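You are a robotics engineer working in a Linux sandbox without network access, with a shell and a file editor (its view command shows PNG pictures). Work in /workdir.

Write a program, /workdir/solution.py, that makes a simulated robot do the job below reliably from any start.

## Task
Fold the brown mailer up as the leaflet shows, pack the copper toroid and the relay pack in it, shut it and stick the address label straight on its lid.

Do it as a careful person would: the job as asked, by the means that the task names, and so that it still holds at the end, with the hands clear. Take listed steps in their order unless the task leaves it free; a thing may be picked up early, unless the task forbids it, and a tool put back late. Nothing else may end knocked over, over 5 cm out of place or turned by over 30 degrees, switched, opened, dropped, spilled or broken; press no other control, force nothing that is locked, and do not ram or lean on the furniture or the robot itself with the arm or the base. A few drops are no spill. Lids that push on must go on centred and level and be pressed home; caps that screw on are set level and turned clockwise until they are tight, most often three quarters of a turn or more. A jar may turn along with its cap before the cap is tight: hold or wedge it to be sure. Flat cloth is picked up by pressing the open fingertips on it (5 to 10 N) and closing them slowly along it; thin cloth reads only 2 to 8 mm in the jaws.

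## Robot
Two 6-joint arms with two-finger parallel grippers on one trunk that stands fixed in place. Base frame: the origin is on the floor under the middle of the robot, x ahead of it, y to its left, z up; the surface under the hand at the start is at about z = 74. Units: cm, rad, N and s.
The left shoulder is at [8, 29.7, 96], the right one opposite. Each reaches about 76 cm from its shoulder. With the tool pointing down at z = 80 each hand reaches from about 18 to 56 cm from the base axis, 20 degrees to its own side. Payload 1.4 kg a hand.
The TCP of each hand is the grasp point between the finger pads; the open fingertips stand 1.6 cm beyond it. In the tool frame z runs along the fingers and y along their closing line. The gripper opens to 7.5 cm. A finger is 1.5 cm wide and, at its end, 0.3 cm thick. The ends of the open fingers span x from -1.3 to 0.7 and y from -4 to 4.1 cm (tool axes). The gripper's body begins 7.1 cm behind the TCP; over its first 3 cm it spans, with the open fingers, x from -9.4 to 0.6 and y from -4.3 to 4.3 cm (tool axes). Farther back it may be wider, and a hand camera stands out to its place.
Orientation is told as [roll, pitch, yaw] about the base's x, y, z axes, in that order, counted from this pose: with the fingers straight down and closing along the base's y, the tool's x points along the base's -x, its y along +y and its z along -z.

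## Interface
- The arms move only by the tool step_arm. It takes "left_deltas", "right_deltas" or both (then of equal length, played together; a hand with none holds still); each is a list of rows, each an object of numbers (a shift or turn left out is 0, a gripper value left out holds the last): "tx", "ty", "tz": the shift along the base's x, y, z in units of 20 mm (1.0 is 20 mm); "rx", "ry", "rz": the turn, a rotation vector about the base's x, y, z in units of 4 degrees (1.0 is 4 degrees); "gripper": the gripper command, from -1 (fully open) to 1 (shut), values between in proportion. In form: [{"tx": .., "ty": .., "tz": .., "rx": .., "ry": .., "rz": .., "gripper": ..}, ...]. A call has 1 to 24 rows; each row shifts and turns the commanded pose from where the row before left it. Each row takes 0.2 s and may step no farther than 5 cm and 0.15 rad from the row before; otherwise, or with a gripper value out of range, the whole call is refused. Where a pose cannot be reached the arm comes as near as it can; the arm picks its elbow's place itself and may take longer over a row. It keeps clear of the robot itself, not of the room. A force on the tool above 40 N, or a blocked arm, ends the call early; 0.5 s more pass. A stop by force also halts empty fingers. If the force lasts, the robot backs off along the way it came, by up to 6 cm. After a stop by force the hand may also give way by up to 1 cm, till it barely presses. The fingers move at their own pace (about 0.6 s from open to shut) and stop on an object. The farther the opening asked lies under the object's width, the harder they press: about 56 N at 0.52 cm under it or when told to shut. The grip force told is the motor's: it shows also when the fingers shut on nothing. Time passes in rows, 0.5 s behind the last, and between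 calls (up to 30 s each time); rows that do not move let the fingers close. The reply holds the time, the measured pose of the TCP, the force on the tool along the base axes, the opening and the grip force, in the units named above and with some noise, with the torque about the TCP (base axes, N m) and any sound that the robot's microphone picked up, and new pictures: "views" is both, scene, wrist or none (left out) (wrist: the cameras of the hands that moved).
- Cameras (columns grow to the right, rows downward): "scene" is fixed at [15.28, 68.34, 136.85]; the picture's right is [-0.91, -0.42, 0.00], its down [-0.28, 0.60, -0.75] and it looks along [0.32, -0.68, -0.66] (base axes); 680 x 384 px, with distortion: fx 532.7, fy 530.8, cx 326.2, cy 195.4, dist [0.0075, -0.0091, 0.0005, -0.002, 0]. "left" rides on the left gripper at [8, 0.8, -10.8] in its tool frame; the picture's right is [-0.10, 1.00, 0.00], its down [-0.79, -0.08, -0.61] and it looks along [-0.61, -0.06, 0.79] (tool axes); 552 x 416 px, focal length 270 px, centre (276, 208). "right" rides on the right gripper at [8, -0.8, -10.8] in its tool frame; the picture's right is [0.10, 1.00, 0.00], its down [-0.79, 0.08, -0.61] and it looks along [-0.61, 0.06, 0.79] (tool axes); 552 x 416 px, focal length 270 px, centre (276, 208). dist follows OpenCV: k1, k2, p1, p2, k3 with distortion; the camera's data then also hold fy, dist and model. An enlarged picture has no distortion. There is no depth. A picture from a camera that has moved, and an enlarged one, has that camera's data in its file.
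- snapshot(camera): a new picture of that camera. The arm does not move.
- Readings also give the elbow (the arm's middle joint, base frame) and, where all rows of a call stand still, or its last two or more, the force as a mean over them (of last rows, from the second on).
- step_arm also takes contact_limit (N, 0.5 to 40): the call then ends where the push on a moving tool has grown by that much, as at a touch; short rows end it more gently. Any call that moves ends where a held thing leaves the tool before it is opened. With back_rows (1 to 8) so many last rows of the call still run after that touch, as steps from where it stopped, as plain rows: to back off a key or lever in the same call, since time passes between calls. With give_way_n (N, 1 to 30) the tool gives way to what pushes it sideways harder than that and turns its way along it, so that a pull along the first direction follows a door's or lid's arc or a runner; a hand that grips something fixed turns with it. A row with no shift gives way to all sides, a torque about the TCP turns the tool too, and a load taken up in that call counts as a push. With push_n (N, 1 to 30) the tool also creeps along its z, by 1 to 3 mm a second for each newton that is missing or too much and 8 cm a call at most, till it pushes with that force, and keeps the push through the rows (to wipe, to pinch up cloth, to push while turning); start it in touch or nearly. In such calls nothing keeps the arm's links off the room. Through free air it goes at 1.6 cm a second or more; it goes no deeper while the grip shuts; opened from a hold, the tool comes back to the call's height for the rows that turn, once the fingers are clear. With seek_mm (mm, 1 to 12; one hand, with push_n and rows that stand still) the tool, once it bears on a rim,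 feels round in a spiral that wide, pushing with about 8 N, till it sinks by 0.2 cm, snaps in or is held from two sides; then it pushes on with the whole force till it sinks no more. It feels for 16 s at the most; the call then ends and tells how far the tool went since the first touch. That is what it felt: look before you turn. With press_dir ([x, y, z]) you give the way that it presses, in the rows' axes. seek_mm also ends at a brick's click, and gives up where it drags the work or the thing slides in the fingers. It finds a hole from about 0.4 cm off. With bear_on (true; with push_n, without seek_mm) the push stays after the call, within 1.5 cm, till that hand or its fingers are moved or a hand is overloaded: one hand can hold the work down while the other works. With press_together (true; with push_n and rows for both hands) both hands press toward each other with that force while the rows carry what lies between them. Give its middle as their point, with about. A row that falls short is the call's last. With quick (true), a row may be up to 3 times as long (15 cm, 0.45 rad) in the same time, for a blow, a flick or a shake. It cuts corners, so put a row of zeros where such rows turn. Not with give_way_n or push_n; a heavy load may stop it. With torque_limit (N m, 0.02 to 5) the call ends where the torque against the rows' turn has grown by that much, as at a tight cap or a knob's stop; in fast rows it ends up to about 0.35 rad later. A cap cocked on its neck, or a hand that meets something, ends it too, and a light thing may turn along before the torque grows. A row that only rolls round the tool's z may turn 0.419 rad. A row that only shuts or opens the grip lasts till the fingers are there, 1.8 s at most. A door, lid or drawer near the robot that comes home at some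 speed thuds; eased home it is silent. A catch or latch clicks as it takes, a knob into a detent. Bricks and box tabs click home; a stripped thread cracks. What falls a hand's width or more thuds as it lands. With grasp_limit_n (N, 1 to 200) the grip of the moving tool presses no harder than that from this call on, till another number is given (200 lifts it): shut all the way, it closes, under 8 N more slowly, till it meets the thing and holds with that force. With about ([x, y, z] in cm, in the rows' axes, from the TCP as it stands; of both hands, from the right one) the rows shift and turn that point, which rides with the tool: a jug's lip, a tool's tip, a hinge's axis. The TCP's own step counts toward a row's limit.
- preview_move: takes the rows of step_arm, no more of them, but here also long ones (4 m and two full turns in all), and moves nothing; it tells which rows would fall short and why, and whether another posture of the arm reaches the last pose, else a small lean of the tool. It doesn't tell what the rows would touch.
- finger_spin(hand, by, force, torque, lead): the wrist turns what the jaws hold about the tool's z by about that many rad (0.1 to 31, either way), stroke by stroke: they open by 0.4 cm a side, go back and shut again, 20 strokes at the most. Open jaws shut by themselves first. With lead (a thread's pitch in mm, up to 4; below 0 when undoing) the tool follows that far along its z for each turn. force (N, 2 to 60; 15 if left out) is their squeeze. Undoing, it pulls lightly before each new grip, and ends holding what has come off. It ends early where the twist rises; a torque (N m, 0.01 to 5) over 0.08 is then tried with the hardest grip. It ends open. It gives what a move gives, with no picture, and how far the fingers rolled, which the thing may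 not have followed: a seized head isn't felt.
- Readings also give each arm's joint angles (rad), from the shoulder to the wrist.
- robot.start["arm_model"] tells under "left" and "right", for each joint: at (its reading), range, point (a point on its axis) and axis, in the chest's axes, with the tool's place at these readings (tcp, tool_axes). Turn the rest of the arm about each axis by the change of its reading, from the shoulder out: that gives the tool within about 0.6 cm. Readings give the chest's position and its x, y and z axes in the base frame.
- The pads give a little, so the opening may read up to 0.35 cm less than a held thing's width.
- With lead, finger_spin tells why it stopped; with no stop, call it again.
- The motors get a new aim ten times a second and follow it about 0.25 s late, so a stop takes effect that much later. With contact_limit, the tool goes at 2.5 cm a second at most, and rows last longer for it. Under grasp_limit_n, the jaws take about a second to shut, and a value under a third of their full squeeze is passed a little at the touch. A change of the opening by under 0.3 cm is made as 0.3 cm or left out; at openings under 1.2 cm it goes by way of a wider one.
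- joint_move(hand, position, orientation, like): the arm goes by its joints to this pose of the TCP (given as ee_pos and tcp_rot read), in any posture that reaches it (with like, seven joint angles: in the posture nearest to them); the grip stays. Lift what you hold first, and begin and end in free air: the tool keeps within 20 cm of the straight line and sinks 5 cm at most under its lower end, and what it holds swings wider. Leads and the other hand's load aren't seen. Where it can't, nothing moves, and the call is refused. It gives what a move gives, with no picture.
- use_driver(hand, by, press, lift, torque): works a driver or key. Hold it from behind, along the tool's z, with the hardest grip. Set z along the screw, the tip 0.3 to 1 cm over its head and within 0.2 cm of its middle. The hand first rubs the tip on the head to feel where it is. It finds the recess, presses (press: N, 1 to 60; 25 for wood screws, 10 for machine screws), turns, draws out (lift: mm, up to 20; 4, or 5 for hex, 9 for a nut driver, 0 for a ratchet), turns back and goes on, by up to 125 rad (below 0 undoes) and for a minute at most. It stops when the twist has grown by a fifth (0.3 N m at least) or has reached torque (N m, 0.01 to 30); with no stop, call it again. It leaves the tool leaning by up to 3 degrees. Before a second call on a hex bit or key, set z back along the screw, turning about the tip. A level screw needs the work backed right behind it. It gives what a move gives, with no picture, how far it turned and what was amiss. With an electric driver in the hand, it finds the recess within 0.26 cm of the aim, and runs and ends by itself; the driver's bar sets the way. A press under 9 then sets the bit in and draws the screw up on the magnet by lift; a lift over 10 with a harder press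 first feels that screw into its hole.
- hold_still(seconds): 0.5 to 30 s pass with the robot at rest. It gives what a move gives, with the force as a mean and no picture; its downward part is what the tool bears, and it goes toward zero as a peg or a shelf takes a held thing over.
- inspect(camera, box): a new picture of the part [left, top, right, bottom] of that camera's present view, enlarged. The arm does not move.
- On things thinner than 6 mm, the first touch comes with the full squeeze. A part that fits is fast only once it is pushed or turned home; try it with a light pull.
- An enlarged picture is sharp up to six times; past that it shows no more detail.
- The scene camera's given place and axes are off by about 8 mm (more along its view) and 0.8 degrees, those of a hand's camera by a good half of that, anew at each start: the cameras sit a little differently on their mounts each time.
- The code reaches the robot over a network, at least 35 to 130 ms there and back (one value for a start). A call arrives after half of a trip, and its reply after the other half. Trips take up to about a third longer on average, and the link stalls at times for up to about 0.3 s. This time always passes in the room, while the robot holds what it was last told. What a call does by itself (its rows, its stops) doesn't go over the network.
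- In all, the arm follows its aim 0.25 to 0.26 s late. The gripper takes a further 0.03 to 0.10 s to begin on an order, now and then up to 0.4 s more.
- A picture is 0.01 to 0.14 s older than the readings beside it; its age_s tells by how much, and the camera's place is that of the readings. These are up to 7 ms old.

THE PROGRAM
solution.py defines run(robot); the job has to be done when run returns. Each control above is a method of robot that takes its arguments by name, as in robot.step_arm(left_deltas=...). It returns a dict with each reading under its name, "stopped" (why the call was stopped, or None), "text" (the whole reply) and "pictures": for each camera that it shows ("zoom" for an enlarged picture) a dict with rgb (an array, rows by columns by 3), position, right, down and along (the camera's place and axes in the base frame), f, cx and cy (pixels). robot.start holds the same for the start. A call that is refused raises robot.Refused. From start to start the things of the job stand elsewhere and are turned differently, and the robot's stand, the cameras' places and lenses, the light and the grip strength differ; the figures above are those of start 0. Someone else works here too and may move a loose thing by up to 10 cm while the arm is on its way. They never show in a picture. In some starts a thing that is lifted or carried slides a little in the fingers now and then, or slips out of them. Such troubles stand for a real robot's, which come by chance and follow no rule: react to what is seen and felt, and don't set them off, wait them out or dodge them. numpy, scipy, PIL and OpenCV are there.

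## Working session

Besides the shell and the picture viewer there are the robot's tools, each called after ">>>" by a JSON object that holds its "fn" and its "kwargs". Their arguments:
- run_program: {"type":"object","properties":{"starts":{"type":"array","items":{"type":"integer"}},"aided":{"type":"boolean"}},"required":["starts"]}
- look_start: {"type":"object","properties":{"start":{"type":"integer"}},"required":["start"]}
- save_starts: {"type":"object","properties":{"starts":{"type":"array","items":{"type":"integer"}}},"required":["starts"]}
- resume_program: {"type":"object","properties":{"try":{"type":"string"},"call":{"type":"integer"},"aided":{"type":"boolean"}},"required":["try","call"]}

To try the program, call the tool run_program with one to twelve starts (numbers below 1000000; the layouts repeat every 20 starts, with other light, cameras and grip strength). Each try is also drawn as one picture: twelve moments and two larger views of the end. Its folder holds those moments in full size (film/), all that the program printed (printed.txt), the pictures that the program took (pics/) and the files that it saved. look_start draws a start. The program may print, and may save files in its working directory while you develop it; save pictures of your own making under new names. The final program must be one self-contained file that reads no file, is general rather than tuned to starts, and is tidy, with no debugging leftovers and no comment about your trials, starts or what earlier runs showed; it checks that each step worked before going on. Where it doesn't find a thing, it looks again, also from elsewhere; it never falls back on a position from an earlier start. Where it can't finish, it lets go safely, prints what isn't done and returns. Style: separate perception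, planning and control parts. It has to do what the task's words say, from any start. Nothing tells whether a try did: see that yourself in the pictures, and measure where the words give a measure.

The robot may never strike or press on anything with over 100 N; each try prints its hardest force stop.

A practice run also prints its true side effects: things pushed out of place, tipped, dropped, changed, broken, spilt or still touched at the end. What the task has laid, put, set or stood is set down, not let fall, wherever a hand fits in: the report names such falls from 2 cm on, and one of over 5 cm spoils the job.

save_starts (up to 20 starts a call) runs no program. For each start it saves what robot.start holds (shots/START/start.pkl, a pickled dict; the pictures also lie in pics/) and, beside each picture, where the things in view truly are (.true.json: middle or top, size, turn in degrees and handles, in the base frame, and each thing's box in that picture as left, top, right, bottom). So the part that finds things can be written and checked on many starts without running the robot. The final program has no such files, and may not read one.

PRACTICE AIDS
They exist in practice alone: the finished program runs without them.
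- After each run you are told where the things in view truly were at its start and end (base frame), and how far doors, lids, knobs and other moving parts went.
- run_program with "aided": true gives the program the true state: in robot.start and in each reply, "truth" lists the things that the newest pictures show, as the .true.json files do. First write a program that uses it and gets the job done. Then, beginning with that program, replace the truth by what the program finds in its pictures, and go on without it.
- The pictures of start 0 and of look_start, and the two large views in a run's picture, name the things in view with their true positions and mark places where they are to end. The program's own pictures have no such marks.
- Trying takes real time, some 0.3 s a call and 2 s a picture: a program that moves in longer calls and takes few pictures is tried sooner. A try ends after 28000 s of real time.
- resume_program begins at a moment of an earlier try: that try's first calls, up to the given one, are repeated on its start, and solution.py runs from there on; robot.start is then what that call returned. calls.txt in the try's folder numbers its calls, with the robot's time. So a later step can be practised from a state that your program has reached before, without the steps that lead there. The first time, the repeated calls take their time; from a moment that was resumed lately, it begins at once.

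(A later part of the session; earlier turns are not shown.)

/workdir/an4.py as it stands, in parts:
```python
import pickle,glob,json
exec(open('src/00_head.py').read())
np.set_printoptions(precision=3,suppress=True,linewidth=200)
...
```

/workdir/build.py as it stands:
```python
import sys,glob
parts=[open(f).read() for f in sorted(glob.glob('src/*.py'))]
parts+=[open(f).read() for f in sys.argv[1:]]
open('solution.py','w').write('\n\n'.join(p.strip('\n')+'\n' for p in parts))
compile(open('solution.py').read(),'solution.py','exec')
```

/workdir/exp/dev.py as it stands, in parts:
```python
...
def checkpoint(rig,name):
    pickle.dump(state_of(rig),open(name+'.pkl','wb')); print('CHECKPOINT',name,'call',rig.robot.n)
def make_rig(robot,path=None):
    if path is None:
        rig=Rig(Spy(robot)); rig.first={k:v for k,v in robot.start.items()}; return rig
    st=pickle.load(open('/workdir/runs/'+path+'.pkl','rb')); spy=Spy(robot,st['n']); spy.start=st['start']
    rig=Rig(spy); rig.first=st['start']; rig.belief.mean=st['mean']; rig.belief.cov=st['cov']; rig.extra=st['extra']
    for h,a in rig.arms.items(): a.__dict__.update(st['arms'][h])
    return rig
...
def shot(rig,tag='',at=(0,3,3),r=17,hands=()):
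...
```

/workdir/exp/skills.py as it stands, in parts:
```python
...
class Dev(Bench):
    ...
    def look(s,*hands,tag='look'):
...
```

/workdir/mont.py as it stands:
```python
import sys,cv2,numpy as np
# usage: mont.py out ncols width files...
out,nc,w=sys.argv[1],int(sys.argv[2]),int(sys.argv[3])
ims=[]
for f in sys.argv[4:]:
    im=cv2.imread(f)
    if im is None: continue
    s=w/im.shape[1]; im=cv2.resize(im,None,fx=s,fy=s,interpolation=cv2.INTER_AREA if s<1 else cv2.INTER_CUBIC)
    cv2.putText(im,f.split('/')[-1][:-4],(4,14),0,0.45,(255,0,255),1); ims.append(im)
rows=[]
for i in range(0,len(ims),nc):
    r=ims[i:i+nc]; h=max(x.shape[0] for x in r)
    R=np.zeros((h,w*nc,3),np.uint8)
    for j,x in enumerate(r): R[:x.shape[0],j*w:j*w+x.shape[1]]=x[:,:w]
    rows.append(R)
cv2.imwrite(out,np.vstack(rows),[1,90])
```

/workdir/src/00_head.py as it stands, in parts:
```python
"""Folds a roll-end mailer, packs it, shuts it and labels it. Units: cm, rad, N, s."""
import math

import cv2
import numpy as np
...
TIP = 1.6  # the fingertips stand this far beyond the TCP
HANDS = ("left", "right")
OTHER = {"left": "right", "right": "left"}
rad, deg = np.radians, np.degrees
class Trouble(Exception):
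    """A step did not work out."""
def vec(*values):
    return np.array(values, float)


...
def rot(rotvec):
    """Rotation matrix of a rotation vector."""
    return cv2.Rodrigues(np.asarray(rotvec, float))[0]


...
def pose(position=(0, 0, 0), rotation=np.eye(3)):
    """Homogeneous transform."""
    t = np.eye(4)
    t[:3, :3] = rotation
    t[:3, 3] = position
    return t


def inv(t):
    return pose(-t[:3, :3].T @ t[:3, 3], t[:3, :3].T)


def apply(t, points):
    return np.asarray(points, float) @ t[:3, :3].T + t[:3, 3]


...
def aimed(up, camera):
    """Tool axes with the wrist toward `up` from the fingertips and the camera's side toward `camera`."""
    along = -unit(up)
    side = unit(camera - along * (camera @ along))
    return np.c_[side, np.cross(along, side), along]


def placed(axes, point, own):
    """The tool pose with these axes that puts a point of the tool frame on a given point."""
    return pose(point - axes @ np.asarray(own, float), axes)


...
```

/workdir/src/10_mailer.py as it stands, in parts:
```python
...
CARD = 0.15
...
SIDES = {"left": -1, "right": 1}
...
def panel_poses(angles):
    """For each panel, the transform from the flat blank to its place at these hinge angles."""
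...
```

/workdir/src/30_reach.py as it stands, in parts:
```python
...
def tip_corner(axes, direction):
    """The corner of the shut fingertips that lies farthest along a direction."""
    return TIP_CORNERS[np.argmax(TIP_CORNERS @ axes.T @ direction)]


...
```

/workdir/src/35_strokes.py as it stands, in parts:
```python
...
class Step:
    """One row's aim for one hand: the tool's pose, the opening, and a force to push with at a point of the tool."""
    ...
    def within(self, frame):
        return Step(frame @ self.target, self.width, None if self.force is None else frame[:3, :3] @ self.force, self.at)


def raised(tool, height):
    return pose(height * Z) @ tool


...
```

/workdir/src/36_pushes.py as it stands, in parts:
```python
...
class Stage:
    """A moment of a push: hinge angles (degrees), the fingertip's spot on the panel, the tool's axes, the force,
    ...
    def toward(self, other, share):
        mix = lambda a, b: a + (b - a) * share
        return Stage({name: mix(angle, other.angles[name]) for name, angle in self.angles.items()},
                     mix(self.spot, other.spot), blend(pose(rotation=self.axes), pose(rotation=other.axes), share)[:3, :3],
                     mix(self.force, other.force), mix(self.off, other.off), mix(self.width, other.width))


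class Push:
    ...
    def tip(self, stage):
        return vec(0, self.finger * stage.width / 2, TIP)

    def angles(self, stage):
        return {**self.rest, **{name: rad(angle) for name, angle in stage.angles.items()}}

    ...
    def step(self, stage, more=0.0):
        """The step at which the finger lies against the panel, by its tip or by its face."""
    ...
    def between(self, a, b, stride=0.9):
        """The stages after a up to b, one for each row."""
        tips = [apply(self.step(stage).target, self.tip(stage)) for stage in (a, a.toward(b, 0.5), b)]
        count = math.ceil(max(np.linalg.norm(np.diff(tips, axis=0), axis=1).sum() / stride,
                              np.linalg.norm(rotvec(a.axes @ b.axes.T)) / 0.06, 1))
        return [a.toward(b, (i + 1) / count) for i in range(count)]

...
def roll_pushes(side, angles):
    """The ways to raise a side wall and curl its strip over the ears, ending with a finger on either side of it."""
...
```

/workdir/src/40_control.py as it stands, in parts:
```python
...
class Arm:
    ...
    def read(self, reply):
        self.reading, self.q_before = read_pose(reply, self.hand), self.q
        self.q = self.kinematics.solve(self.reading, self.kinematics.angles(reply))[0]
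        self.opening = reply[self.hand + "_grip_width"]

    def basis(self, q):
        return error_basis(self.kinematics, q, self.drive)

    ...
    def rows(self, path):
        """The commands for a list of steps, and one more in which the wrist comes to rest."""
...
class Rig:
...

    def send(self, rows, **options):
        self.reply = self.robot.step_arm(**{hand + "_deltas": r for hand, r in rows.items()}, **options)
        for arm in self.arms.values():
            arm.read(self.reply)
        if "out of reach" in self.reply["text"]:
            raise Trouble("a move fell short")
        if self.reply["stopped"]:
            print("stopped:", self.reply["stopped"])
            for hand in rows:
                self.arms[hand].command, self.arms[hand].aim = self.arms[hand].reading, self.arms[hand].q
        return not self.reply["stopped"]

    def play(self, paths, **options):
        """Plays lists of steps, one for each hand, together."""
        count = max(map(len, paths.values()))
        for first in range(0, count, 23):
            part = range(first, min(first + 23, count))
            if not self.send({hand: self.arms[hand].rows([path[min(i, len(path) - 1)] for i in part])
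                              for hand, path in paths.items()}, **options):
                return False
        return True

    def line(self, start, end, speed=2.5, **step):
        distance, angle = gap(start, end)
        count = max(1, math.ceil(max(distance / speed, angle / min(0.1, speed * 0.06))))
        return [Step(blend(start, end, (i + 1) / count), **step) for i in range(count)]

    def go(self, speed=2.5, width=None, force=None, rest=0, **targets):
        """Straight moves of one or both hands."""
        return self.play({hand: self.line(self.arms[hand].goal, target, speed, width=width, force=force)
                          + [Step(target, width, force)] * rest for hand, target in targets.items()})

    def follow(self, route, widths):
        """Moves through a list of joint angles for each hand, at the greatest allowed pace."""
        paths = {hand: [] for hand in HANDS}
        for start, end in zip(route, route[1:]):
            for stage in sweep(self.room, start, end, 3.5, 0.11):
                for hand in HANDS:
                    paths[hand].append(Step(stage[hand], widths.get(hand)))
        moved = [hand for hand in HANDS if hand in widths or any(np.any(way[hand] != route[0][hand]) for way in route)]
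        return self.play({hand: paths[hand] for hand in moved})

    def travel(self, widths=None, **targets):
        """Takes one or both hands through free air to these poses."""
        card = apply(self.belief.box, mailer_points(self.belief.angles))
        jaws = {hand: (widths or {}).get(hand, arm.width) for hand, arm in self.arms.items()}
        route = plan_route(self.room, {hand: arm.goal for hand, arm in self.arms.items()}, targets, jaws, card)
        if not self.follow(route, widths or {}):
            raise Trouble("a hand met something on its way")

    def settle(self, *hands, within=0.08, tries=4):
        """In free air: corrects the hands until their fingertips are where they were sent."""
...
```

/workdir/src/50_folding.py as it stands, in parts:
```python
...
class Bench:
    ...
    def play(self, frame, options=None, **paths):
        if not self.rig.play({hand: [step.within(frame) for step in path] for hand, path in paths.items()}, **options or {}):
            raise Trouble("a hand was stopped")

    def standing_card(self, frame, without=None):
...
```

>>> {"fn": "resume_program", "kwargs": {"try": "070_start14", "call": 271, "aided": true}}

```text
start 14: the program crashed; ended at 409 s after 16 calls; force stops 1, the hardest at 40 N; side effects: order is still touched; order right inner is still touched; picture: runs/071_start14/film.png
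truly, at the start (base frame, cm): brown mailer middle [38.2, 2.4, 74.1], turned -85.0 degrees; copper toroid middle [48.5, 26.3, 74.8], turned 20.0 degrees; brown mailer inside top [38.6, 2.4, 74.3], turned -85.0 degrees; relay pack middle [32.5, 27.2, 74.8], turned -124.0 degrees; address label middle [57.9, -29.0, 81.6], turned -109.0 degrees; brown mailer left wall top middle [36.9, 17.1, 74.1], turned to -0.0 degrees (shut 90.0, open 0.0); brown mailer left inner wall middle [36.7, 20.1, 74.1], turned to -0.0 degrees (shut 90.0, open 0.0); brown mailer left outer wall middle [37.2, 14.0, 74.1], turned to -0.0 degrees (shut 90.0, open 0.0); brown mailer right front ear middle [32.0, -8.7, 74.1], turned to -0.0 degrees (shut 90.0, open 0.0); brown mailer left front ear middle [30.2, 12.1, 74.1], turned to -0.0 degrees (shut 90.0, open 0.0); brown mailer front wall middle [31.0, 1.7, 74.1], turned to 0.0 degrees (shut 90.0, open 0.0); brown mailer left back ear middle [44.5, 13.4, 74.1], turned to 0.0 degrees (shut 90.0, open 0.0); brown mailer right outer wall middle [39.3, -9.2, 74.1], turned to -0.0 degrees (shut 90.0, open 0.0); brown mailer right wall top middle [39.5, -12.4, 74.1], turned to -0.0 degrees (shut 90.0, open 0.0); brown mailer right inner wall middle [39.8, -15.4, 74.1], turned to -0.0 degrees (shut 90.0, open 0.0); brown mailer left lid wing middle [51.8, 13.3, 74.1], turned to 0.0 degrees (shut 90.0, open 0.0)
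truly, at the end (base frame, cm): brown mailer middle [39.5, -0.7, 74.1], turned -90.0 degrees; copper toroid middle [48.5, 26.3, 74.8], turned 20.0 degrees; relay pack middle [32.5, 27.2, 74.8], turned -124.0 degrees; address label middle [57.9, -29.0, 81.6], turned -109.0 degrees; brown mailer right outer wall middle [39.5, -9.5, 77.0], turned to 90.2 degrees (shut 90.0, open 0.0); brown mailer right inner wall middle [39.5, -8.7, 77.4], turned to 120.2 degrees (shut 90.0, open 0.0); brown mailer right front ear middle [35.9, -9.1, 77.3], turned to 89.7 degrees (shut 90.0, open 0.0); brown mailer right wall top middle [39.5, -9.2, 80.0], turned to 54.4 degrees (shut 90.0, open 0.0); brown mailer right back ear middle [43.3, -9.2, 77.4], turned to 89.7 degrees (shut 90.0, open 0.0); brown mailer left front ear middle [36.0, 8.0, 77.3], turned to 86.5 degrees (shut 90.0, open 0.0); brown mailer left back ear middle [43.5, 7.9, 77.4], turned to 87.2 degrees (shut 90.0, open 0.0); brown mailer front wall middle [34.1, -0.6, 76.8], turned to 70.9 degrees (shut 90.0, open 0.0); brown mailer back wall middle [45.2, -0.7, 76.7], turned to 65.8 degrees (shut 90.0, open 0.0); brown mailer left outer wall middle [39.6, 11.0, 74.2], turned to 0.1 degrees (shut 90.0, open 0.0); brown mailer left wall top middle [39.7, 14.1, 74.2], turned to 0.7 degrees (shut 90.0, open 0.0); brown mailer lid middle [48.2, -0.7, 83.3], turned to -0.5 degrees (shut 90.0, open 0.0)
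truly, parts that move: brown mailer left wall top turns from 90 (shut) to 0 (open) degrees: -0 at the start, -0 to 1 on the way, 0.7 at the end; brown mailer left inner wall turns from 90 (shut) to 0 (open) degrees: -0 at the start, -0.1 to -0 on the way, -0.1 at the end; brown mailer left outer wall turns from 90 (shut) to 0 (open) degrees: -0 at the start, -0 to 0.2 on the way, 0.1 at the end; brown mailer right front ear turns from 90 (shut) to 0 (open) degrees: -0 at the start, -0 to 108.3 on the way, 89.7 at the end; brown mailer left front ear turns from 90 (shut) to 0 (open) degrees: -0 at the start, -0 to 86.9 on the way, 86.5 at the end; brown mailer front wall turns from 90 (shut) to 0 (open) degrees: 0 at the start, 0 to 71.5 on the way, 70.9 at the end; brown mailer left back ear turns from 90 (shut) to 0 (open) degrees: 0 at the start, 0 to 87.5 on the way, 87.2 at the end; brown mailer right outer wall turns from 90 (shut) to 0 (open) degrees: -0 at the start, -0.3 to 96 on the way, 90.2 at the end
w 1.36 8.2 [5.5, 3.5, -3.4] tip [ 8.36 -0.03  1.63]
1 sq [39.5, -0.6, 74.1] -91.0 0 bw=65 fw=70 lbe=87 lfe=86 lwt=0 rbe=90 rfe=90 riw=125 rlw=-1 row=90 rwt=47
w 0.93 9.6 [2.5, 3.0, 5.3] tip [ 8.51 -0.03  1.62]
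2 down4 [39.5, -0.6, 74.1] -91.0 0 bw=65 fw=70 lbe=87 lfe=86 lwt=0 rbe=89 rfe=89 riw=121 rlw=-1 row=90 rwt=57
w 0.84 35.2 [1.5, 2.8, 11.9] tip [ 8.55 -0.11  1.5 ]
3 down8 [39.5, -0.6, 74.1] -91.0 0 bw=65 fw=70 lbe=87 lfe=86 lwt=0 rbe=89 rfe=89 riw=121 rlw=-1 row=90 rwt=58
w 0.84 35.5 [-1.5, -0.9, 16.7] tip [ 8.59 -0.21  1.38]
4 down12 [39.5, -0.6, 74.1] -91.0 0 bw=65 fw=70 lbe=87 lfe=86 lwt=0 rbe=89 rfe=89 riw=120 rlw=-1 row=90 rwt=58
w 0.84 35.8 [-0.3, 1.0, 22.7] tip [ 8.75 -0.44  1.24]
5 down16 [39.5, -0.6, 74.1] -90.0 0 bw=65 fw=70 lbe=87 lfe=86 lwt=0 rbe=89 rfe=89 riw=120 rlw=-1 row=90 rwt=59
   [287] stopped in row 3 (right hand): the force on the tool passed its limit at 40 N (the readings are from after the stop); the commanded pose is now the measured one
stopped: stopped in row 3 (right hand): the force on the tool passed its limit at 40 N (the readings are from after the stop); the commanded pose is now the measured one
Traceback (most recent call last):
  File "solution.py", line 1608, in run
    b.play(F,**{side:[Step(tool(1.2),0,-Z*6)]*1+[Step(tool(1.2),3,-Z*6)]*3+[Step(tool(1.2)@pose(-Z*k)) for k in (1,3,5,7,8)]}); rep('open')
    ~~~~~~^^^^^^^^^^^^^^^^^^^^^^^^^^^^^^^^^^^^^^^^^^^^^^^^^^^^^^^^^^^^^^^^^^^^^^^^^^^^^^^^^^^^^^^^^^^^^^^^^^^^^^^^^^^^^^^^^^^^
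  File "solution.py", line 1268, in play
    raise Trouble("a hand was stopped")
<run_path>.Trouble: a hand was stopped
```

```bash
cd /workdir
cat > exp/e42.py <<'E'
def grip_pose(s,wall,slant=28,u=5.0,h=2.6):
    flat=placed(aimed(-Y+s*X*math.tan(rad(slant)),s*X),vec(s*u,-4.55-h,CARD/2),(0,0,TIP))
    return panel_poses({'front':rad(wall)})['front']@flat
def run(robot):
    rig=make_rig(robot,'070_start14/moved'); b=Dev(rig); A=lambda:rig.belief.angles
    side='right'; n=side+' inner'; H=OTHER[side]; s=SIDES[H]; F=rig.belief.box
    plan=next(roll_pushes(side,A())); w0=deg(A()['front'])
    first=Stage(plan.stages[0].angles,plan.stages[0].spot,plan.stages[0].axes); under=placed(first.axes,vec(19.0*SIDES[side],-1,.35),tip_corner(first.axes,-Z))
    rig.travel({H:4,side:0},**{H:F@grip_pose(s,w0)@pose(-Z*5),side:F@pose(X*-s*3.5+Z*2)@under}); b.look(*HANDS); F=rig.belief.box
    b.play(F,**{H:[Step(grip_pose(s,w0)@pose(-Z*k)) for k in (4,2.5,1.2,0,0)]+[Step(grip_pose(s,w0),0)]*4})
    print('w',rig.arms[H].opening,rig.reply[H+'_finger_force'],rig.reply[H+'_wrist_force'])
    b.play(F,**{H:[Step(raised(grip_pose(s,w0+(88-w0)*k),3.0*k)) for k in (.25,.5,.75,1,1)]}); shot(rig,'lifted',(8,0,4),14,(side,))
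    b.play(F,**{side:[Step(pose(X*-s*k)@under) for k in (3.5,3.5,2.5,1.2,0,0)]}); shot(rig,'under',(8,0,4),14,(side,))
    path=[plan.step(x) for x in plan.between(plan.stages[0].toward(plan.stages[1],.3),plan.stages[1],.7)]
    b.play(F,**{H:[Step(raised(grip_pose(s,88),z)) for z in (2.2,1.4,.6,0)]+[Step(grip_pose(s,88),force=-Z*6)],side:path}); shot(rig,'down',(8,0,4),14,(side,))
    for a,c in zip(plan.stages[1:],plan.stages[2:]):
        path=[plan.step(s) for s in plan.between(a,c,.7)]; b.play(F,**{side:path})
        print(vec(*c.angles.values()),'lag',apply(path[-1].target,plan.tip(c))-b.tip(side,F,plan.tip(c)),'w',rig.arms[side].opening); shot(rig,'r',(8,0,4),9,(side,))
    last=path[-1]; checkpoint(rig,'curled')
    tool=placed(c.axes,vec(8.5,0,1.3),(0,0,TIP))
    b.play(F,**{side:[Step(tool,0)]*4}); print('w',rig.arms[side].opening,rig.reply[side+'_finger_force']); shot(rig,'squeezed',(8,0,4),9,(side,))
    b.play(F,**{side:[Step(tool,3)]*3+[Step(tool@pose(-Z*k)) for k in (1,3,5,7,8)]}); shot(rig,'open',(8,0,4),9,(side,))
    s=SIDES[H]; b.play(F,**{H:[Step(grip_pose(s,88))]+[Step(grip_pose(s,88),4)]*3+[Step(grip_pose(s,88)@pose(-Z*k)) for k in (1,3,5,7)]})
    b.look(*HANDS); checkpoint(rig,'rolled')
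E
python3 build.py exp/dev.py exp/skills.py exp/e42.py
```

```text
(no output)
```

>>> {"fn": "resume_program", "kwargs": {"try": "070_start14", "call": 221, "aided": true}}

```text
start 14: the program crashed; ended at 353 s after 8 calls; force stops 1, the hardest at 40 N; side effects: order front is still touched; order right inner is still touched; picture: runs/072_start14/film.png
truly, at the start (base frame, cm): brown mailer middle [38.2, 2.4, 74.1], turned -85.0 degrees; copper toroid middle [48.5, 26.3, 74.8], turned 20.0 degrees; brown mailer inside top [38.6, 2.4, 74.3], turned -85.0 degrees; relay pack middle [32.5, 27.2, 74.8], turned -124.0 degrees; address label middle [57.9, -29.0, 81.6], turned -109.0 degrees; brown mailer left wall top middle [36.9, 17.1, 74.1], turned to -0.0 degrees (shut 90.0, open 0.0); brown mailer left inner wall middle [36.7, 20.1, 74.1], turned to -0.0 degrees (shut 90.0, open 0.0); brown mailer left outer wall middle [37.2, 14.0, 74.1], turned to -0.0 degrees (shut 90.0, open 0.0); brown mailer right front ear middle [32.0, -8.7, 74.1], turned to -0.0 degrees (shut 90.0, open 0.0); brown mailer left front ear middle [30.2, 12.1, 74.1], turned to -0.0 degrees (shut 90.0, open 0.0); brown mailer front wall middle [31.0, 1.7, 74.1], turned to 0.0 degrees (shut 90.0, open 0.0); brown mailer left back ear middle [44.5, 13.4, 74.1], turned to 0.0 degrees (shut 90.0, open 0.0); brown mailer right outer wall middle [39.3, -9.2, 74.1], turned to -0.0 degrees (shut 90.0, open 0.0); brown mailer right wall top middle [39.5, -12.4, 74.1], turned to -0.0 degrees (shut 90.0, open 0.0); brown mailer right inner wall middle [39.8, -15.4, 74.1], turned to -0.0 degrees (shut 90.0, open 0.0); brown mailer left lid wing middle [51.8, 13.3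, 74.1], turned to 0.0 degrees (shut 90.0, open 0.0)
truly, at the end (base frame, cm): brown mailer middle [38.8, -0.5, 75.6], turned -89.0 degrees; copper toroid middle [48.5, 26.3, 74.8], turned 20.0 degrees; brown mailer inside top [39.2, -0.5, 75.6], turned -89.0 degrees; relay pack middle [32.5, 27.2, 74.8], turned -124.0 degrees; address label middle [57.9, -29.0, 81.6], turned -109.0 degrees; brown mailer left front ear middle [36.1, 8.0, 79.7], turned to 86.7 degrees (shut 90.0, open 0.0); brown mailer right inner wall middle [39.3, -18.3, 75.6], turned to 1.9 degrees (shut 90.0, open 0.0); brown mailer front wall middle [34.4, -0.7, 79.5], turned to 75.2 degrees (shut 90.0, open 0.0); brown mailer right wall top middle [39.1, -15.2, 75.4], turned to 2.0 degrees (shut 90.0, open 0.0); brown mailer left outer wall middle [38.5, 11.2, 76.0], turned to 0.1 degrees (shut 90.0, open 0.0); brown mailer left back ear middle [43.2, 8.1, 78.0], turned to 87.4 degrees (shut 90.0, open 0.0); brown mailer right outer wall middle [39.0, -12.1, 75.4], turned to 2.4 degrees (shut 90.0, open 0.0); brown mailer left wall top middle [38.5, 14.3, 76.1], turned to 0.8 degrees (shut 90.0, open 0.0); brown mailer back wall middle [45.0, -0.4, 76.6], turned to 64.7 degrees (shut 90.0, open 0.0); brown mailer right back ear middle [43.5, -9.0, 77.5], turned to 89.0 degrees (shut 90.0, open 0.0); brown mailer right front ear middle [36.5, -9.1, 79.1], turned to 89.4 degrees (shut 90.0, open 0.0)
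truly, parts that move: brown mailer left wall top turns from 90 (shut) to 0 (open) degrees: -0 at the start, -0 to 1 on the way, 0.8 at the end; brown mailer left inner wall turns from 90 (shut) to 0 (open) degrees: -0 at the start, -0.1 to -0 on the way, -0.1 at the end; brown mailer left outer wall turns from 90 (shut) to 0 (open) degrees: -0 at the start, -0 to 0.2 on the way, 0.1 at the end; brown mailer right front ear turns from 90 (shut) to 0 (open) degrees: -0 at the start, -0 to 89.6 on the way, 89.4 at the end; brown mailer left front ear turns from 90 (shut) to 0 (open) degrees: -0 at the start, -0 to 86.9 on the way, 86.7 at the end; brown mailer front wall turns from 90 (shut) to 0 (open) degrees: 0 at the start, 0 to 75.2 on the way, 75.2 at the end; brown mailer left back ear turns from 90 (shut) to 0 (open) degrees: 0 at the start, 0 to 87.5 on the way, 87.4 at the end; brown mailer right outer wall turns from 90 (shut) to 0 (open) degrees: -0 at the start, -0 to 2.4 on the way, 2.4 at the end
1 look n 121 box 39.58 -1.29 -89.1 true [39.8, -1.2, 74.2] -89.0 0 front=71/70 lbe=87/87 lfe=86/86 lt=0/1 rbe=89/88 rfe=89/89 t 345.3
w 0.2 59.0 [-3.8, 5.2, 3.4]
2 lifted [39.0, -1.1, 75.6] -89.0 18 bw=64 fw=71 lbe=87 lfe=86 lwt=0 rfe=89 row=1
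   [229] stopped in row 7 (right hand): the force on the tool passed its limit at 40 N (the readings are from after the stop); the commanded pose is now the measured one
stopped: stopped in row 7 (right hand): the force on the tool passed its limit at 40 N (the readings are from after the stop); the commanded pose is now the measured one
Traceback (most recent call last):
  File "solution.py", line 1612, in run
    b.play(F,**{side:[Step(pose(X*-s*k)@under) for k in (3.5,3.5,2.5,1.2,0,0)]}); shot(rig,'under',(8,0,4),14,(side,))
    ~~~~~~^^^^^^^^^^^^^^^^^^^^^^^^^^^^^^^^^^^^^^^^^^^^^^^^^^^^^^^^^^^^^^^^^^^^^^
  File "solution.py", line 1268, in play
    raise Trouble("a hand was stopped")
<run_path>.Trouble: a hand was stopped
```

```bash
cd /workdir && ls runs/072_start14 runs/072_start14/film && python3 mont.py v/a.jpg 2 650 runs/072_start14/s02_lifted.png runs/072_start14/s02_lifted_right.png runs/072_start14/s01_look_right.png runs/072_start14/film/11*.png
```

```text
runs/072_start14:
calls.txt
film
film.png
k01_look.pkl
pics
printed.txt
s01_look_left.png
s01_look_right.png
s02_lifted.png
s02_lifted_right.png
solution.py

runs/072_start14/film:
00_327s.png
01_327s.png
02_327s.png
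03_345s.png
04_345s.png
05_345s.png
06_345s.png
07_345s.png
08_345s.png
09_353s.png
10_353s.png
11_353s.png
```

View /workdir/v/a.jpg

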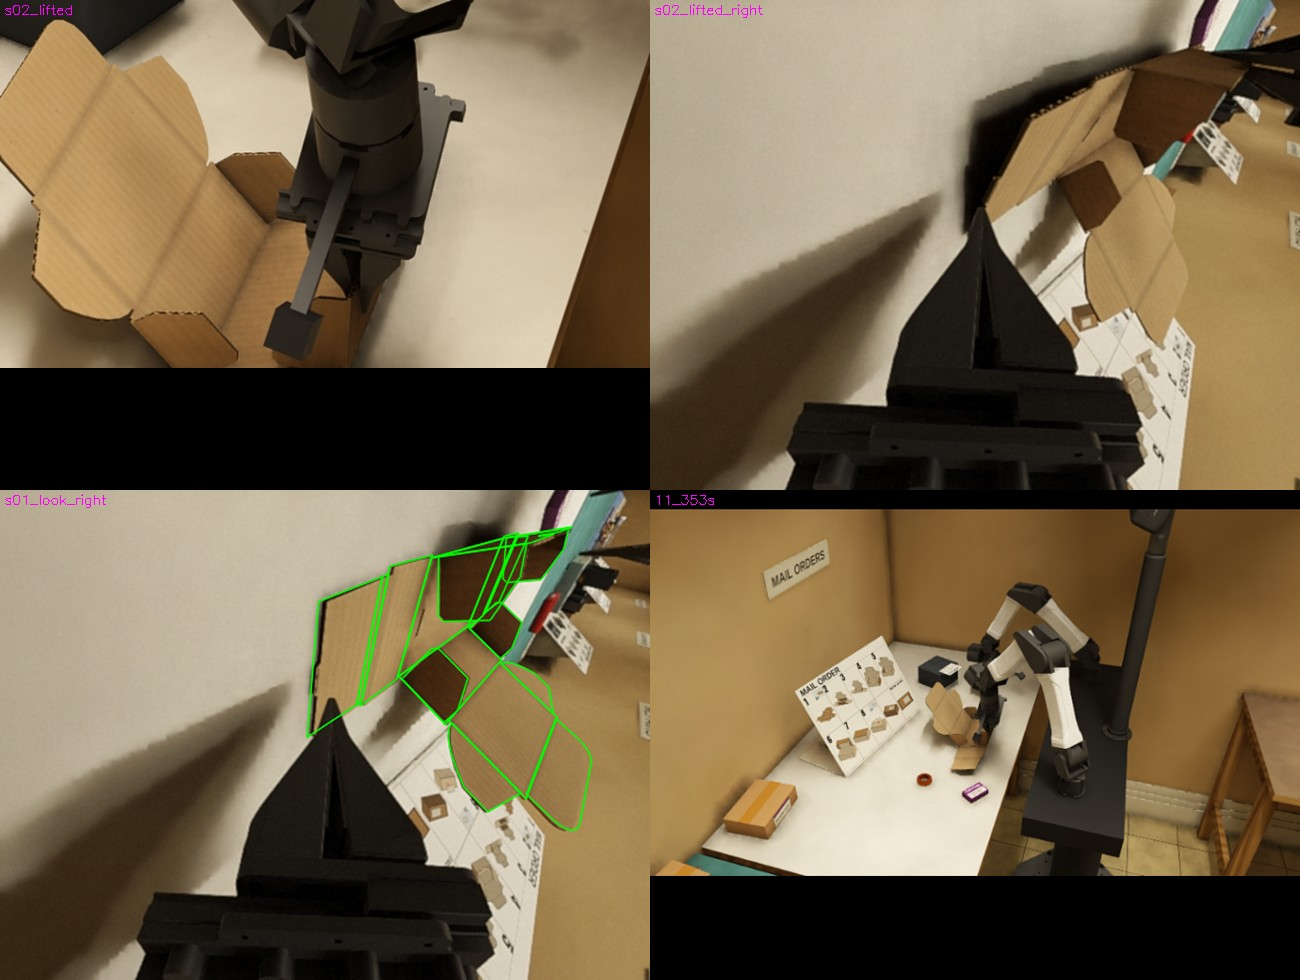

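```bash
cd /workdir && python3 - <<'E'
p='exp/e42.py'; s=open(p).read()
s=s.replace("vec(19.0*SIDES[side],-1,.35)","vec(19.2*SIDES[side],-2.2,.8)")
s=s.replace("b.play(F,**{side:[Step(pose(X*-s*k)@under) for k in (3.5,3.5,2.5,1.2,0,0)]}); shot","""
    for ks in ((3.5,3.5),(2.5,1.8),(1.2,.6,0)):
        rig.play({side:[Step(F@pose(X*-s*k)@under) for k in ks]}); print('tip',b.tip(side,F),rig.reply[side+'_wrist_force'])
    shot""".lstrip())
open(p,'w').write(s)
E
python3 build.py exp/dev.py exp/skills.py exp/e42.py
```

```text
(no output)
```

>>> {"fn": "resume_program", "kwargs": {"try": "070_start14", "call": 221, "aided": true}}

```text
start 14: the program ran to its end; ended at 380 s after 48 calls; force stops 0; side effects: none; picture: runs/073_start14/film.png
truly, at the start (base frame, cm): brown mailer middle [38.2, 2.4, 74.1], turned -85.0 degrees; copper toroid middle [48.5, 26.3, 74.8], turned 20.0 degrees; brown mailer inside top [38.6, 2.4, 74.3], turned -85.0 degrees; relay pack middle [32.5, 27.2, 74.8], turned -124.0 degrees; address label middle [57.9, -29.0, 81.6], turned -109.0 degrees; brown mailer left wall top middle [36.9, 17.1, 74.1], turned to -0.0 degrees (shut 90.0, open 0.0); brown mailer left inner wall middle [36.7, 20.1, 74.1], turned to -0.0 degrees (shut 90.0, open 0.0); brown mailer left outer wall middle [37.2, 14.0, 74.1], turned to -0.0 degrees (shut 90.0, open 0.0); brown mailer right front ear middle [32.0, -8.7, 74.1], turned to -0.0 degrees (shut 90.0, open 0.0); brown mailer left front ear middle [30.2, 12.1, 74.1], turned to -0.0 degrees (shut 90.0, open 0.0); brown mailer front wall middle [31.0, 1.7, 74.1], turned to 0.0 degrees (shut 90.0, open 0.0); brown mailer left back ear middle [44.5, 13.4, 74.1], turned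 to 0.0 degrees (shut 90.0, open 0.0); brown mailer right outer wall middle [39.3, -9.2, 74.1], turned to -0.0 degrees (shut 90.0, open 0.0); brown mailer right wall top middle [39.5, -12.4, 74.1], turned to -0.0 degrees (shut 90.0, open 0.0); brown mailer right inner wall middle [39.8, -15.4, 74.1], turned to -0.0 degrees (shut 90.0, open 0.0); brown mailer left lid wing middle [51.8, 13.3, 74.1], turned to 0.0 degrees (shut 90.0, open 0.0)
truly, at the end (base frame, cm): brown mailer middle [40.0, -0.8, 74.1], turned -88.0 degrees; copper toroid middle [48.5, 26.3, 74.8], turned 20.0 degrees; brown mailer inside top [40.4, -0.8, 74.3], turned -88.0 degrees; relay pack middle [32.5, 27.2, 74.8], turned -124.0 degrees; address label middle [57.9, -29.0, 81.6], turned -109.0 degrees; brown mailer right wall top middle [40.3, -9.3, 79.8], turned to 78.1 degrees (shut 90.0, open 0.0); brown mailer left front ear middle [37.0, 7.7, 76.8], turned to 86.7 degrees (shut 90.0, open 0.0); brown mailer right front ear middle [37.7, -9.4, 76.8], turned to 89.4 degrees (shut 90.0, open 0.0); brown mailer right inner wall middle [40.3, -9.0, 77.2], turned to 101.0 degrees (shut 90.0, open 0.0); brown mailer right outer wall middle [40.3, -9.7, 77.0], turned to 89.6 degrees (shut 90.0, open 0.0); brown mailer right back ear middle [44.2, -9.2, 77.4], turned to 89.2 degrees (shut 90.0, open 0.0); brown mailer front wall middle [35.4, -1.0, 76.9], turned to 88.3 degrees (shut 90.0, open 0.0); brown mailer left back ear middle [43.6, 7.9, 77.4], turned to 87.4 degrees (shut 90.0, open 0.0); brown mailer left outer wall middle [39.6, 10.8, 74.2], turned to 0.7 degrees (shut 90.0, open 0.0); brown mailer left wall top middle [39.5, 14.0, 74.2], turned to 0.8 degrees (shut 90.0, open 0.0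); brown mailer right lid wing middle [49.2, -10.2, 83.2], turned to -1.4 degrees (shut 90.0, open 0.0)
truly, parts that move: brown mailer left wall top turns from 90 (shut) to 0 (open) degrees: -0 at the start, -0 to 0.8 on the way, 0.8 at the end; brown mailer left inner wall turns from 90 (shut) to 0 (open) degrees: -0 at the start, -0.1 to -0 on the way, -0.1 at the end; brown mailer left outer wall turns from 90 (shut) to 0 (open) degrees: -0 at the start, -0 to 0.7 on the way, 0.7 at the end; brown mailer right front ear turns from 90 (shut) to 0 (open) degrees: -0 at the start, -0 to 90.2 on the way, 89.4 at the end; brown mailer left front ear turns from 90 (shut) to 0 (open) degrees: -0 at the start, -0 to 86.7 on the way, 86.7 at the end; brown mailer front wall turns from 90 (shut) to 0 (open) degrees: 0 at the start, 0 to 88.3 on the way, 88.3 at the end; brown mailer left back ear turns from 90 (shut) to 0 (open) degrees: 0 at the start, 0 to 87.4 on the way, 87.4 at the end; brown mailer right outer wall turns from 90 (shut) to 0 (open) degrees: -0 at the start, -0 to 90.5 on the way, 89.6 at the end
1 look n 130 box 39.57 -1.27 -89.1 true [39.8, -1.2, 74.2] -89.0 0 front=71/70 lbe=87/87 lfe=86/86 lt=0/1 rbe=89/88 rfe=89/89 t 345.4
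w 0.2 58.7 [-3.1, 5.6, 1.2]
2 lifted [39.2, -1.1, 75.6] -89.0 17 bw=64 fw=71 lbe=87 lfe=86 lwt=0 rfe=89 row=1
tip [22.6  -1.71  0.67] [-2.9, 3.0, 1.4]
tip [21.1  -1.93  0.46] [4.9, -2.6, -3.8]
tip [19.53 -1.46  0.53] [5.2, -5.1, -4.9]
3 under [39.0, -0.7, 75.6] -89.0 16 bw=64 fw=73 lbe=87 lfe=86 lwt=0 rbe=89 rfe=89 row=1
4 down [40.0, -0.8, 74.1] -88.0 0 bw=65 fw=88 lbe=87 lfe=86 lwt=0 rbe=89 rfe=89 riw=5 row=10 rwt=6
[45.    5.99  3.99] lag [-0.33 -0.    0.04] w 0.0
5 r [40.0, -0.8, 74.1] -88.0 0 bw=65 fw=88 lbe=87 lfe=86 lwt=0 rbe=89 rfe=89 riw=14 row=24 rwt=25
[68.    5.99  3.99] lag [-0.41  0.21  0.3 ] w 0.0
6 r [40.0, -0.8, 74.1] -88.0 0 fw=88 lbe=87 lfe=86 lwt=0 rbe=89 rfe=89 riw=10 rlw=-1 row=48 rwt=27
[92.    7.19  4.79] lag [-0.12  0.14 -0.06] w 0.0
7 r [40.0, -0.8, 74.1] -88.0 0 fw=88 lbe=87 lfe=86 lwt=0 rbe=89 rfe=89 riw=6 rlw=-1 row=82 rwt=20
[96. 33. 22.] lag [-0.02  0.11  0.02] w 2.96
8 r [40.0, -0.8, 74.1] -88.0 0 fw=88 lbe=87 lfe=86 lwt=0 rbe=90 rfe=90 riw=12 rlw=-1 row=90 rwt=48
[96. 51. 34.] lag [ 0.28 -0.13 -0.22] w 5.77
9 r [40.0, -0.8, 74.1] -88.0 0 bw=65 fw=88 lbe=87 lfe=86 rbe=89 rfe=89 riw=11 rlw=-1 row=89 rwt=77
[94. 69. 46.] lag [ 0.02 -0.12 -0.19] w 5.19
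10 r [40.0, -0.8, 74.1] -88.0 0 bw=65 fw=88 lbe=87 lfe=86 rbe=89 rfe=89 riw=17 rlw=-1 row=87 rwt=98
[92. 87. 58.] lag [-0.09 -0.19 -0.25] w 3.8
11 r [40.0, -0.8, 74.1] -88.0 0 bw=65 fw=88 lbe=87 lfe=86 rbe=89 rfe=89 riw=49 rlw=-1 row=88 rwt=98
[90. 90. 75.] lag [ 0.37 -0.21 -0.76] w 2.23
12 r [40.0, -0.8, 74.1] -88.0 0 bw=65 fw=88 lbe=87 lfe=86 low=0 lwt=0 rbe=89 rfe=89 riw=66 row=89 rwt=94
CHECKPOINT curled call 260
w 0.84 57.3
13 squeezed [40.0, -0.8, 74.1] -88.0 0 bw=65 fw=88 lbe=87 lfe=86 low=0 lwt=0 rbe=89 rfe=89 riw=109 row=89 rwt=70
14 open [40.0, -0.8, 74.1] -88.0 0 bw=65 fw=88 lbe=87 lfe=86 low=0 lwt=0 rbe=89 rfe=89 riw=101 row=89 rwt=77
   CHEAT box [39.57 -1.27] -89.1
15 look n 96 box 39.97 -0.80 -88.1 true [40.0, -0.8, 74.1] -88.0 0 front=88/86 lbe=87/87 lfe=86/86 lo=0/0 lt=0/1 rbe=89/88 rfe=89/89 ri=101/101 ro=89/87 rt=78/78 rg=-1/-1 t 380.1
CHECKPOINT rolled call 269
```

```bash
cd /workdir
cat > exp/e43.py <<'E'
def grip_pose(s,wall,slant=28,u=5.0,h=2.6):
    flat=placed(aimed(-Y+s*X*math.tan(rad(slant)),s*X),vec(s*u,-4.55-h,CARD/2),(0,0,TIP))
    return panel_poses({'front':rad(wall)})['front']@flat
def run(robot):
    rig=make_rig(robot,'073_start14/curled'); b=Dev(rig); A=lambda:rig.belief.angles; side='right'; F=rig.belief.box; H='left'; s=-1
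    ax=(inv(F)@rig.arms[side].goal)[:3,:3]
    tool=placed(ax,vec(8.3,0,1.3),(0,0,TIP))
    def rep(t): print('w',rig.arms[side].opening,rig.reply[side+'_finger_force'],rig.reply[side+'_wrist_force'],'tip',b.tip(side,F),[k for k in rig.reply if not k.startswith(('left','right'))]); shot(rig,t,(8,0,4),7,(side,))
    for w in (1.7,1.3,0.95,0.6):
        b.play(F,**{side:[Step(tool,w)]*3}); rep('sq')
    print(rig.reply['text'][:1500])
    b.play(F,**{side:[Step(tool,3)]*3+[Step(tool@pose(-Z*k)) for k in (1,3,5,7,8)]}); rep('open')
    F=pose((40,-.8,74),rot(Z*rad(-88)))
    top=placed(ax,vec(8.35,0,5.8),tip_corner(ax,-Z))
    b.play(F,**{side:[Step(raised(top,2),0)]*4+[Step(raised(top,1))]*2}); rig.settle(side)
    for f in (5,12,20):
        b.play(F,**{side:[Step(top,0,-Z*f)]*3}); rep('press%d'%f)
    b.play(F,**{side:[Step(raised(top,z)) for z in (0,1,3,5)]}); rep('up')
E
python3 build.py exp/dev.py exp/skills.py exp/e43.py
```

```text
(no output)
```

>>> {"fn": "resume_program", "kwargs": {"try": "073_start14", "call": 260, "aided": true}}

```text
start 14: the program crashed; ended at 375 s after 1 calls; force stops 0; side effects: order front is still touched; order right inner is still touched; picture: runs/074_start14/film.png
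truly, at the start (base frame, cm): brown mailer middle [38.2, 2.4, 74.1], turned -85.0 degrees; copper toroid middle [48.5, 26.3, 74.8], turned 20.0 degrees; brown mailer inside top [38.6, 2.4, 74.3], turned -85.0 degrees; relay pack middle [32.5, 27.2, 74.8], turned -124.0 degrees; address label middle [57.9, -29.0, 81.6], turned -109.0 degrees; brown mailer left wall top middle [36.9, 17.1, 74.1], turned to -0.0 degrees (shut 90.0, open 0.0); brown mailer left inner wall middle [36.7, 20.1, 74.1], turned to -0.0 degrees (shut 90.0, open 0.0); brown mailer left outer wall middle [37.2, 14.0, 74.1], turned to -0.0 degrees (shut 90.0, open 0.0); brown mailer right front ear middle [32.0, -8.7, 74.1], turned to -0.0 degrees (shut 90.0, open 0.0); brown mailer left front ear middle [30.2, 12.1, 74.1], turned to -0.0 degrees (shut 90.0, open 0.0); brown mailer front wall middle [31.0, 1.7, 74.1], turned to 0.0 degrees (shut 90.0, open 0.0); brown mailer left back ear middle [44.5, 13.4, 74.1], turned to 0.0 degrees (shut 90.0, open 0.0); brown mailer right outer wall middle [39.3, -9.2, 74.1], turned to -0.0 degrees (shut 90.0, open 0.0); brown mailer right wall top middle [39.5, -12.4, 74.1], turned to -0.0 degrees (shut 90.0, open 0.0); brown mailer right inner wall middle [39.8, -15.4, 74.1], turned to -0.0 degrees (shut 90.0, open 0.0); brown mailer left lid wing middle [51.8, 13.3, 74.1], turned to 0.0 degrees (shut 90.0, open 0.0)
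truly, at the end (base frame, cm): brown mailer middle [40.0, -0.8, 74.1], turned -88.0 degrees; copper toroid middle [48.5, 26.3, 74.8], turned 20.0 degrees; brown mailer inside top [40.4, -0.8, 74.3], turned -88.0 degrees; relay pack middle [32.5, 27.2, 74.8], turned -124.0 degrees; address label middle [57.9, -29.0, 81.6], turned -109.0 degrees; brown mailer right inner wall middle [40.3, -8.6, 77.3], turned to 97.8 degrees (shut 90.0, open 0.0); brown mailer right outer wall middle [40.4, -9.7, 77.0], turned to 89.1 degrees (shut 90.0, open 0.0); brown mailer right front ear middle [37.7, -9.4, 76.8], turned to 89.3 degrees (shut 90.0, open 0.0); brown mailer right wall top middle [40.4, -9.4, 79.9], turned to 73.7 degrees (shut 90.0, open 0.0); brown mailer left front ear middle [37.0, 7.7, 76.8], turned to 86.7 degrees (shut 90.0, open 0.0); brown mailer right back ear middle [44.2, -9.2, 77.4], turned to 89.2 degrees (shut 90.0, open 0.0); brown mailer front wall middle [35.4, -1.0, 76.9], turned to 88.3 degrees (shut 90.0, open 0.0); brown mailer left outer wall middle [39.6, 10.8, 74.2], turned to 0.7 degrees (shut 90.0, open 0.0); brown mailer left back ear middle [43.6, 7.9, 77.4], turned to 87.4 degrees (shut 90.0, open 0.0); brown mailer back wall middle [45.8, -0.6, 76.7], turned to 65.1 degrees (shut 90.0, open 0.0); brown mailer right lid wing middle [49.2, -10.1, 83.2], turned to -1.4 degrees (shut 90.0, open 0.0)
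truly, parts that move: brown mailer left wall top turns from 90 (shut) to 0 (open) degrees: -0 at the start, -0 to 0.8 on the way, 0.8 at the end; brown mailer left inner wall turns from 90 (shut) to 0 (open) degrees: -0 at the start, -0.1 to -0 on the way, -0.1 at the end; brown mailer left outer wall turns from 90 (shut) to 0 (open) degrees: -0 at the start, -0 to 0.7 on the way, 0.7 at the end; brown mailer right front ear turns from 90 (shut) to 0 (open) degrees: -0 at the start, -0 to 90.2 on the way, 89.3 at the end; brown mailer left front ear turns from 90 (shut) to 0 (open) degrees: -0 at the start, -0 to 86.7 on the way, 86.7 at the end; brown mailer front wall turns from 90 (shut) to 0 (open) degrees: 0 at the start, 0 to 88.3 on the way, 88.3 at the end; brown mailer left back ear turns from 90 (shut) to 0 (open) degrees: 0 at the start, 0 to 87.4 on the way, 87.4 at the end; brown mailer right outer wall turns from 90 (shut) to 0 (open) degrees: -0 at the start, -0 to 90.5 on the way, 89.1 at the end
   [261] stopped in row 4 (right hand): the held thing left the tool; the commanded pose is now the measured one
stopped: stopped in row 4 (right hand): the held thing left the tool; the commanded pose is now the measured one
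Traceback (most recent call last):
  File "solution.py", line 1609, in run
    b.play(F,**{side:[Step(tool,w)]*3}); rep('sq')
    ~~~~~~^^^^^^^^^^^^^^^^^^^^^^^^^^^^^
  File "solution.py", line 1268, in play
    raise Trouble("a hand was stopped")
<run_path>.Trouble: a hand was stopped
```

```bash
cd /workdir && python3 - <<'E'
p='src/40_control.py'; s=open(p).read()
old=s[s.index("    def send(self, rows"):s.index("    def line(self")]
new='''    def send(self, rows, **options):
        """One call; returns the number of rows that were played."""
        self.reply = self.robot.step_arm(**{hand + "_deltas": r for hand, r in rows.items()}, **options)
        for arm in self.arms.values():
            arm.read(self.reply)
        if "out of reach" in self.reply["text"]:
            raise Trouble("a move fell short")
        stop = self.reply["stopped"]
        if not stop:
            return len(next(iter(rows.values())))
        print("stopped:", stop)
        for hand in rows:
            self.arms[hand].forget_command()
        if "left the tool" not in stop:
            raise Trouble("a hand was stopped")
        row = re.search(r"row (\\d+)", stop)
        return int(row[1]) if row else 1

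    def play(self, paths, **options):
        """Plays lists of steps, one for each hand, together."""
        first, count = 0, max(map(len, paths.values()))
        while first < count:
            part = range(first, min(first + 23, count))
            played = self.send({hand: self.arms[hand].rows([path[min(i, len(path) - 1)] for i in part])
                                for hand, path in paths.items()}, **options)
            first += min(played, len(part)) if not self.reply["stopped"] else max(1, min(played, len(part)) - 1)

'''
s=s.replace(old,new)
s=s.replace('''    def basis(self, q):''','''    def forget_command(self):
        self.command, self.aim = self.reading, self.q

    def basis(self, q):''')
s=s.replace('''        return self.play({hand: self.line(''','''        self.play({hand: self.line(''').replace('''
                          + [Step(target, width, force)] * rest''','''
                   + [Step(target, width, force)] * rest''')
s=s.replace("        return self.play({hand: paths[hand] for hand in moved})","        self.play({hand: paths[hand] for hand in moved})")
s=s.replace('''        if not self.follow(route, widths or {}):
            raise Trouble("a hand met something on its way")
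''','''        self.follow(route, widths or {})
''')
open(p,'w').write(s)
p='src/50_folding.py'; s=open(p).read()
s=s.replace('''        if not self.rig.play({hand: [step.within(frame) for step in path] for hand, path in paths.items()}, **options or {}):
            raise Trouble("a hand was stopped")
''','''        self.rig.play({hand: [step.within(frame) for step in path] for hand, path in paths.items()}, **options or {})
''')
open(p,'w').write(s)
p='src/00_head.py'; s=open(p).read()
s=s.replace("import math\n","import math\nimport re\n"); open(p,'w').write(s)
E
python3 build.py exp/dev.py exp/skills.py exp/e43.py
```

```text
(no output)
```

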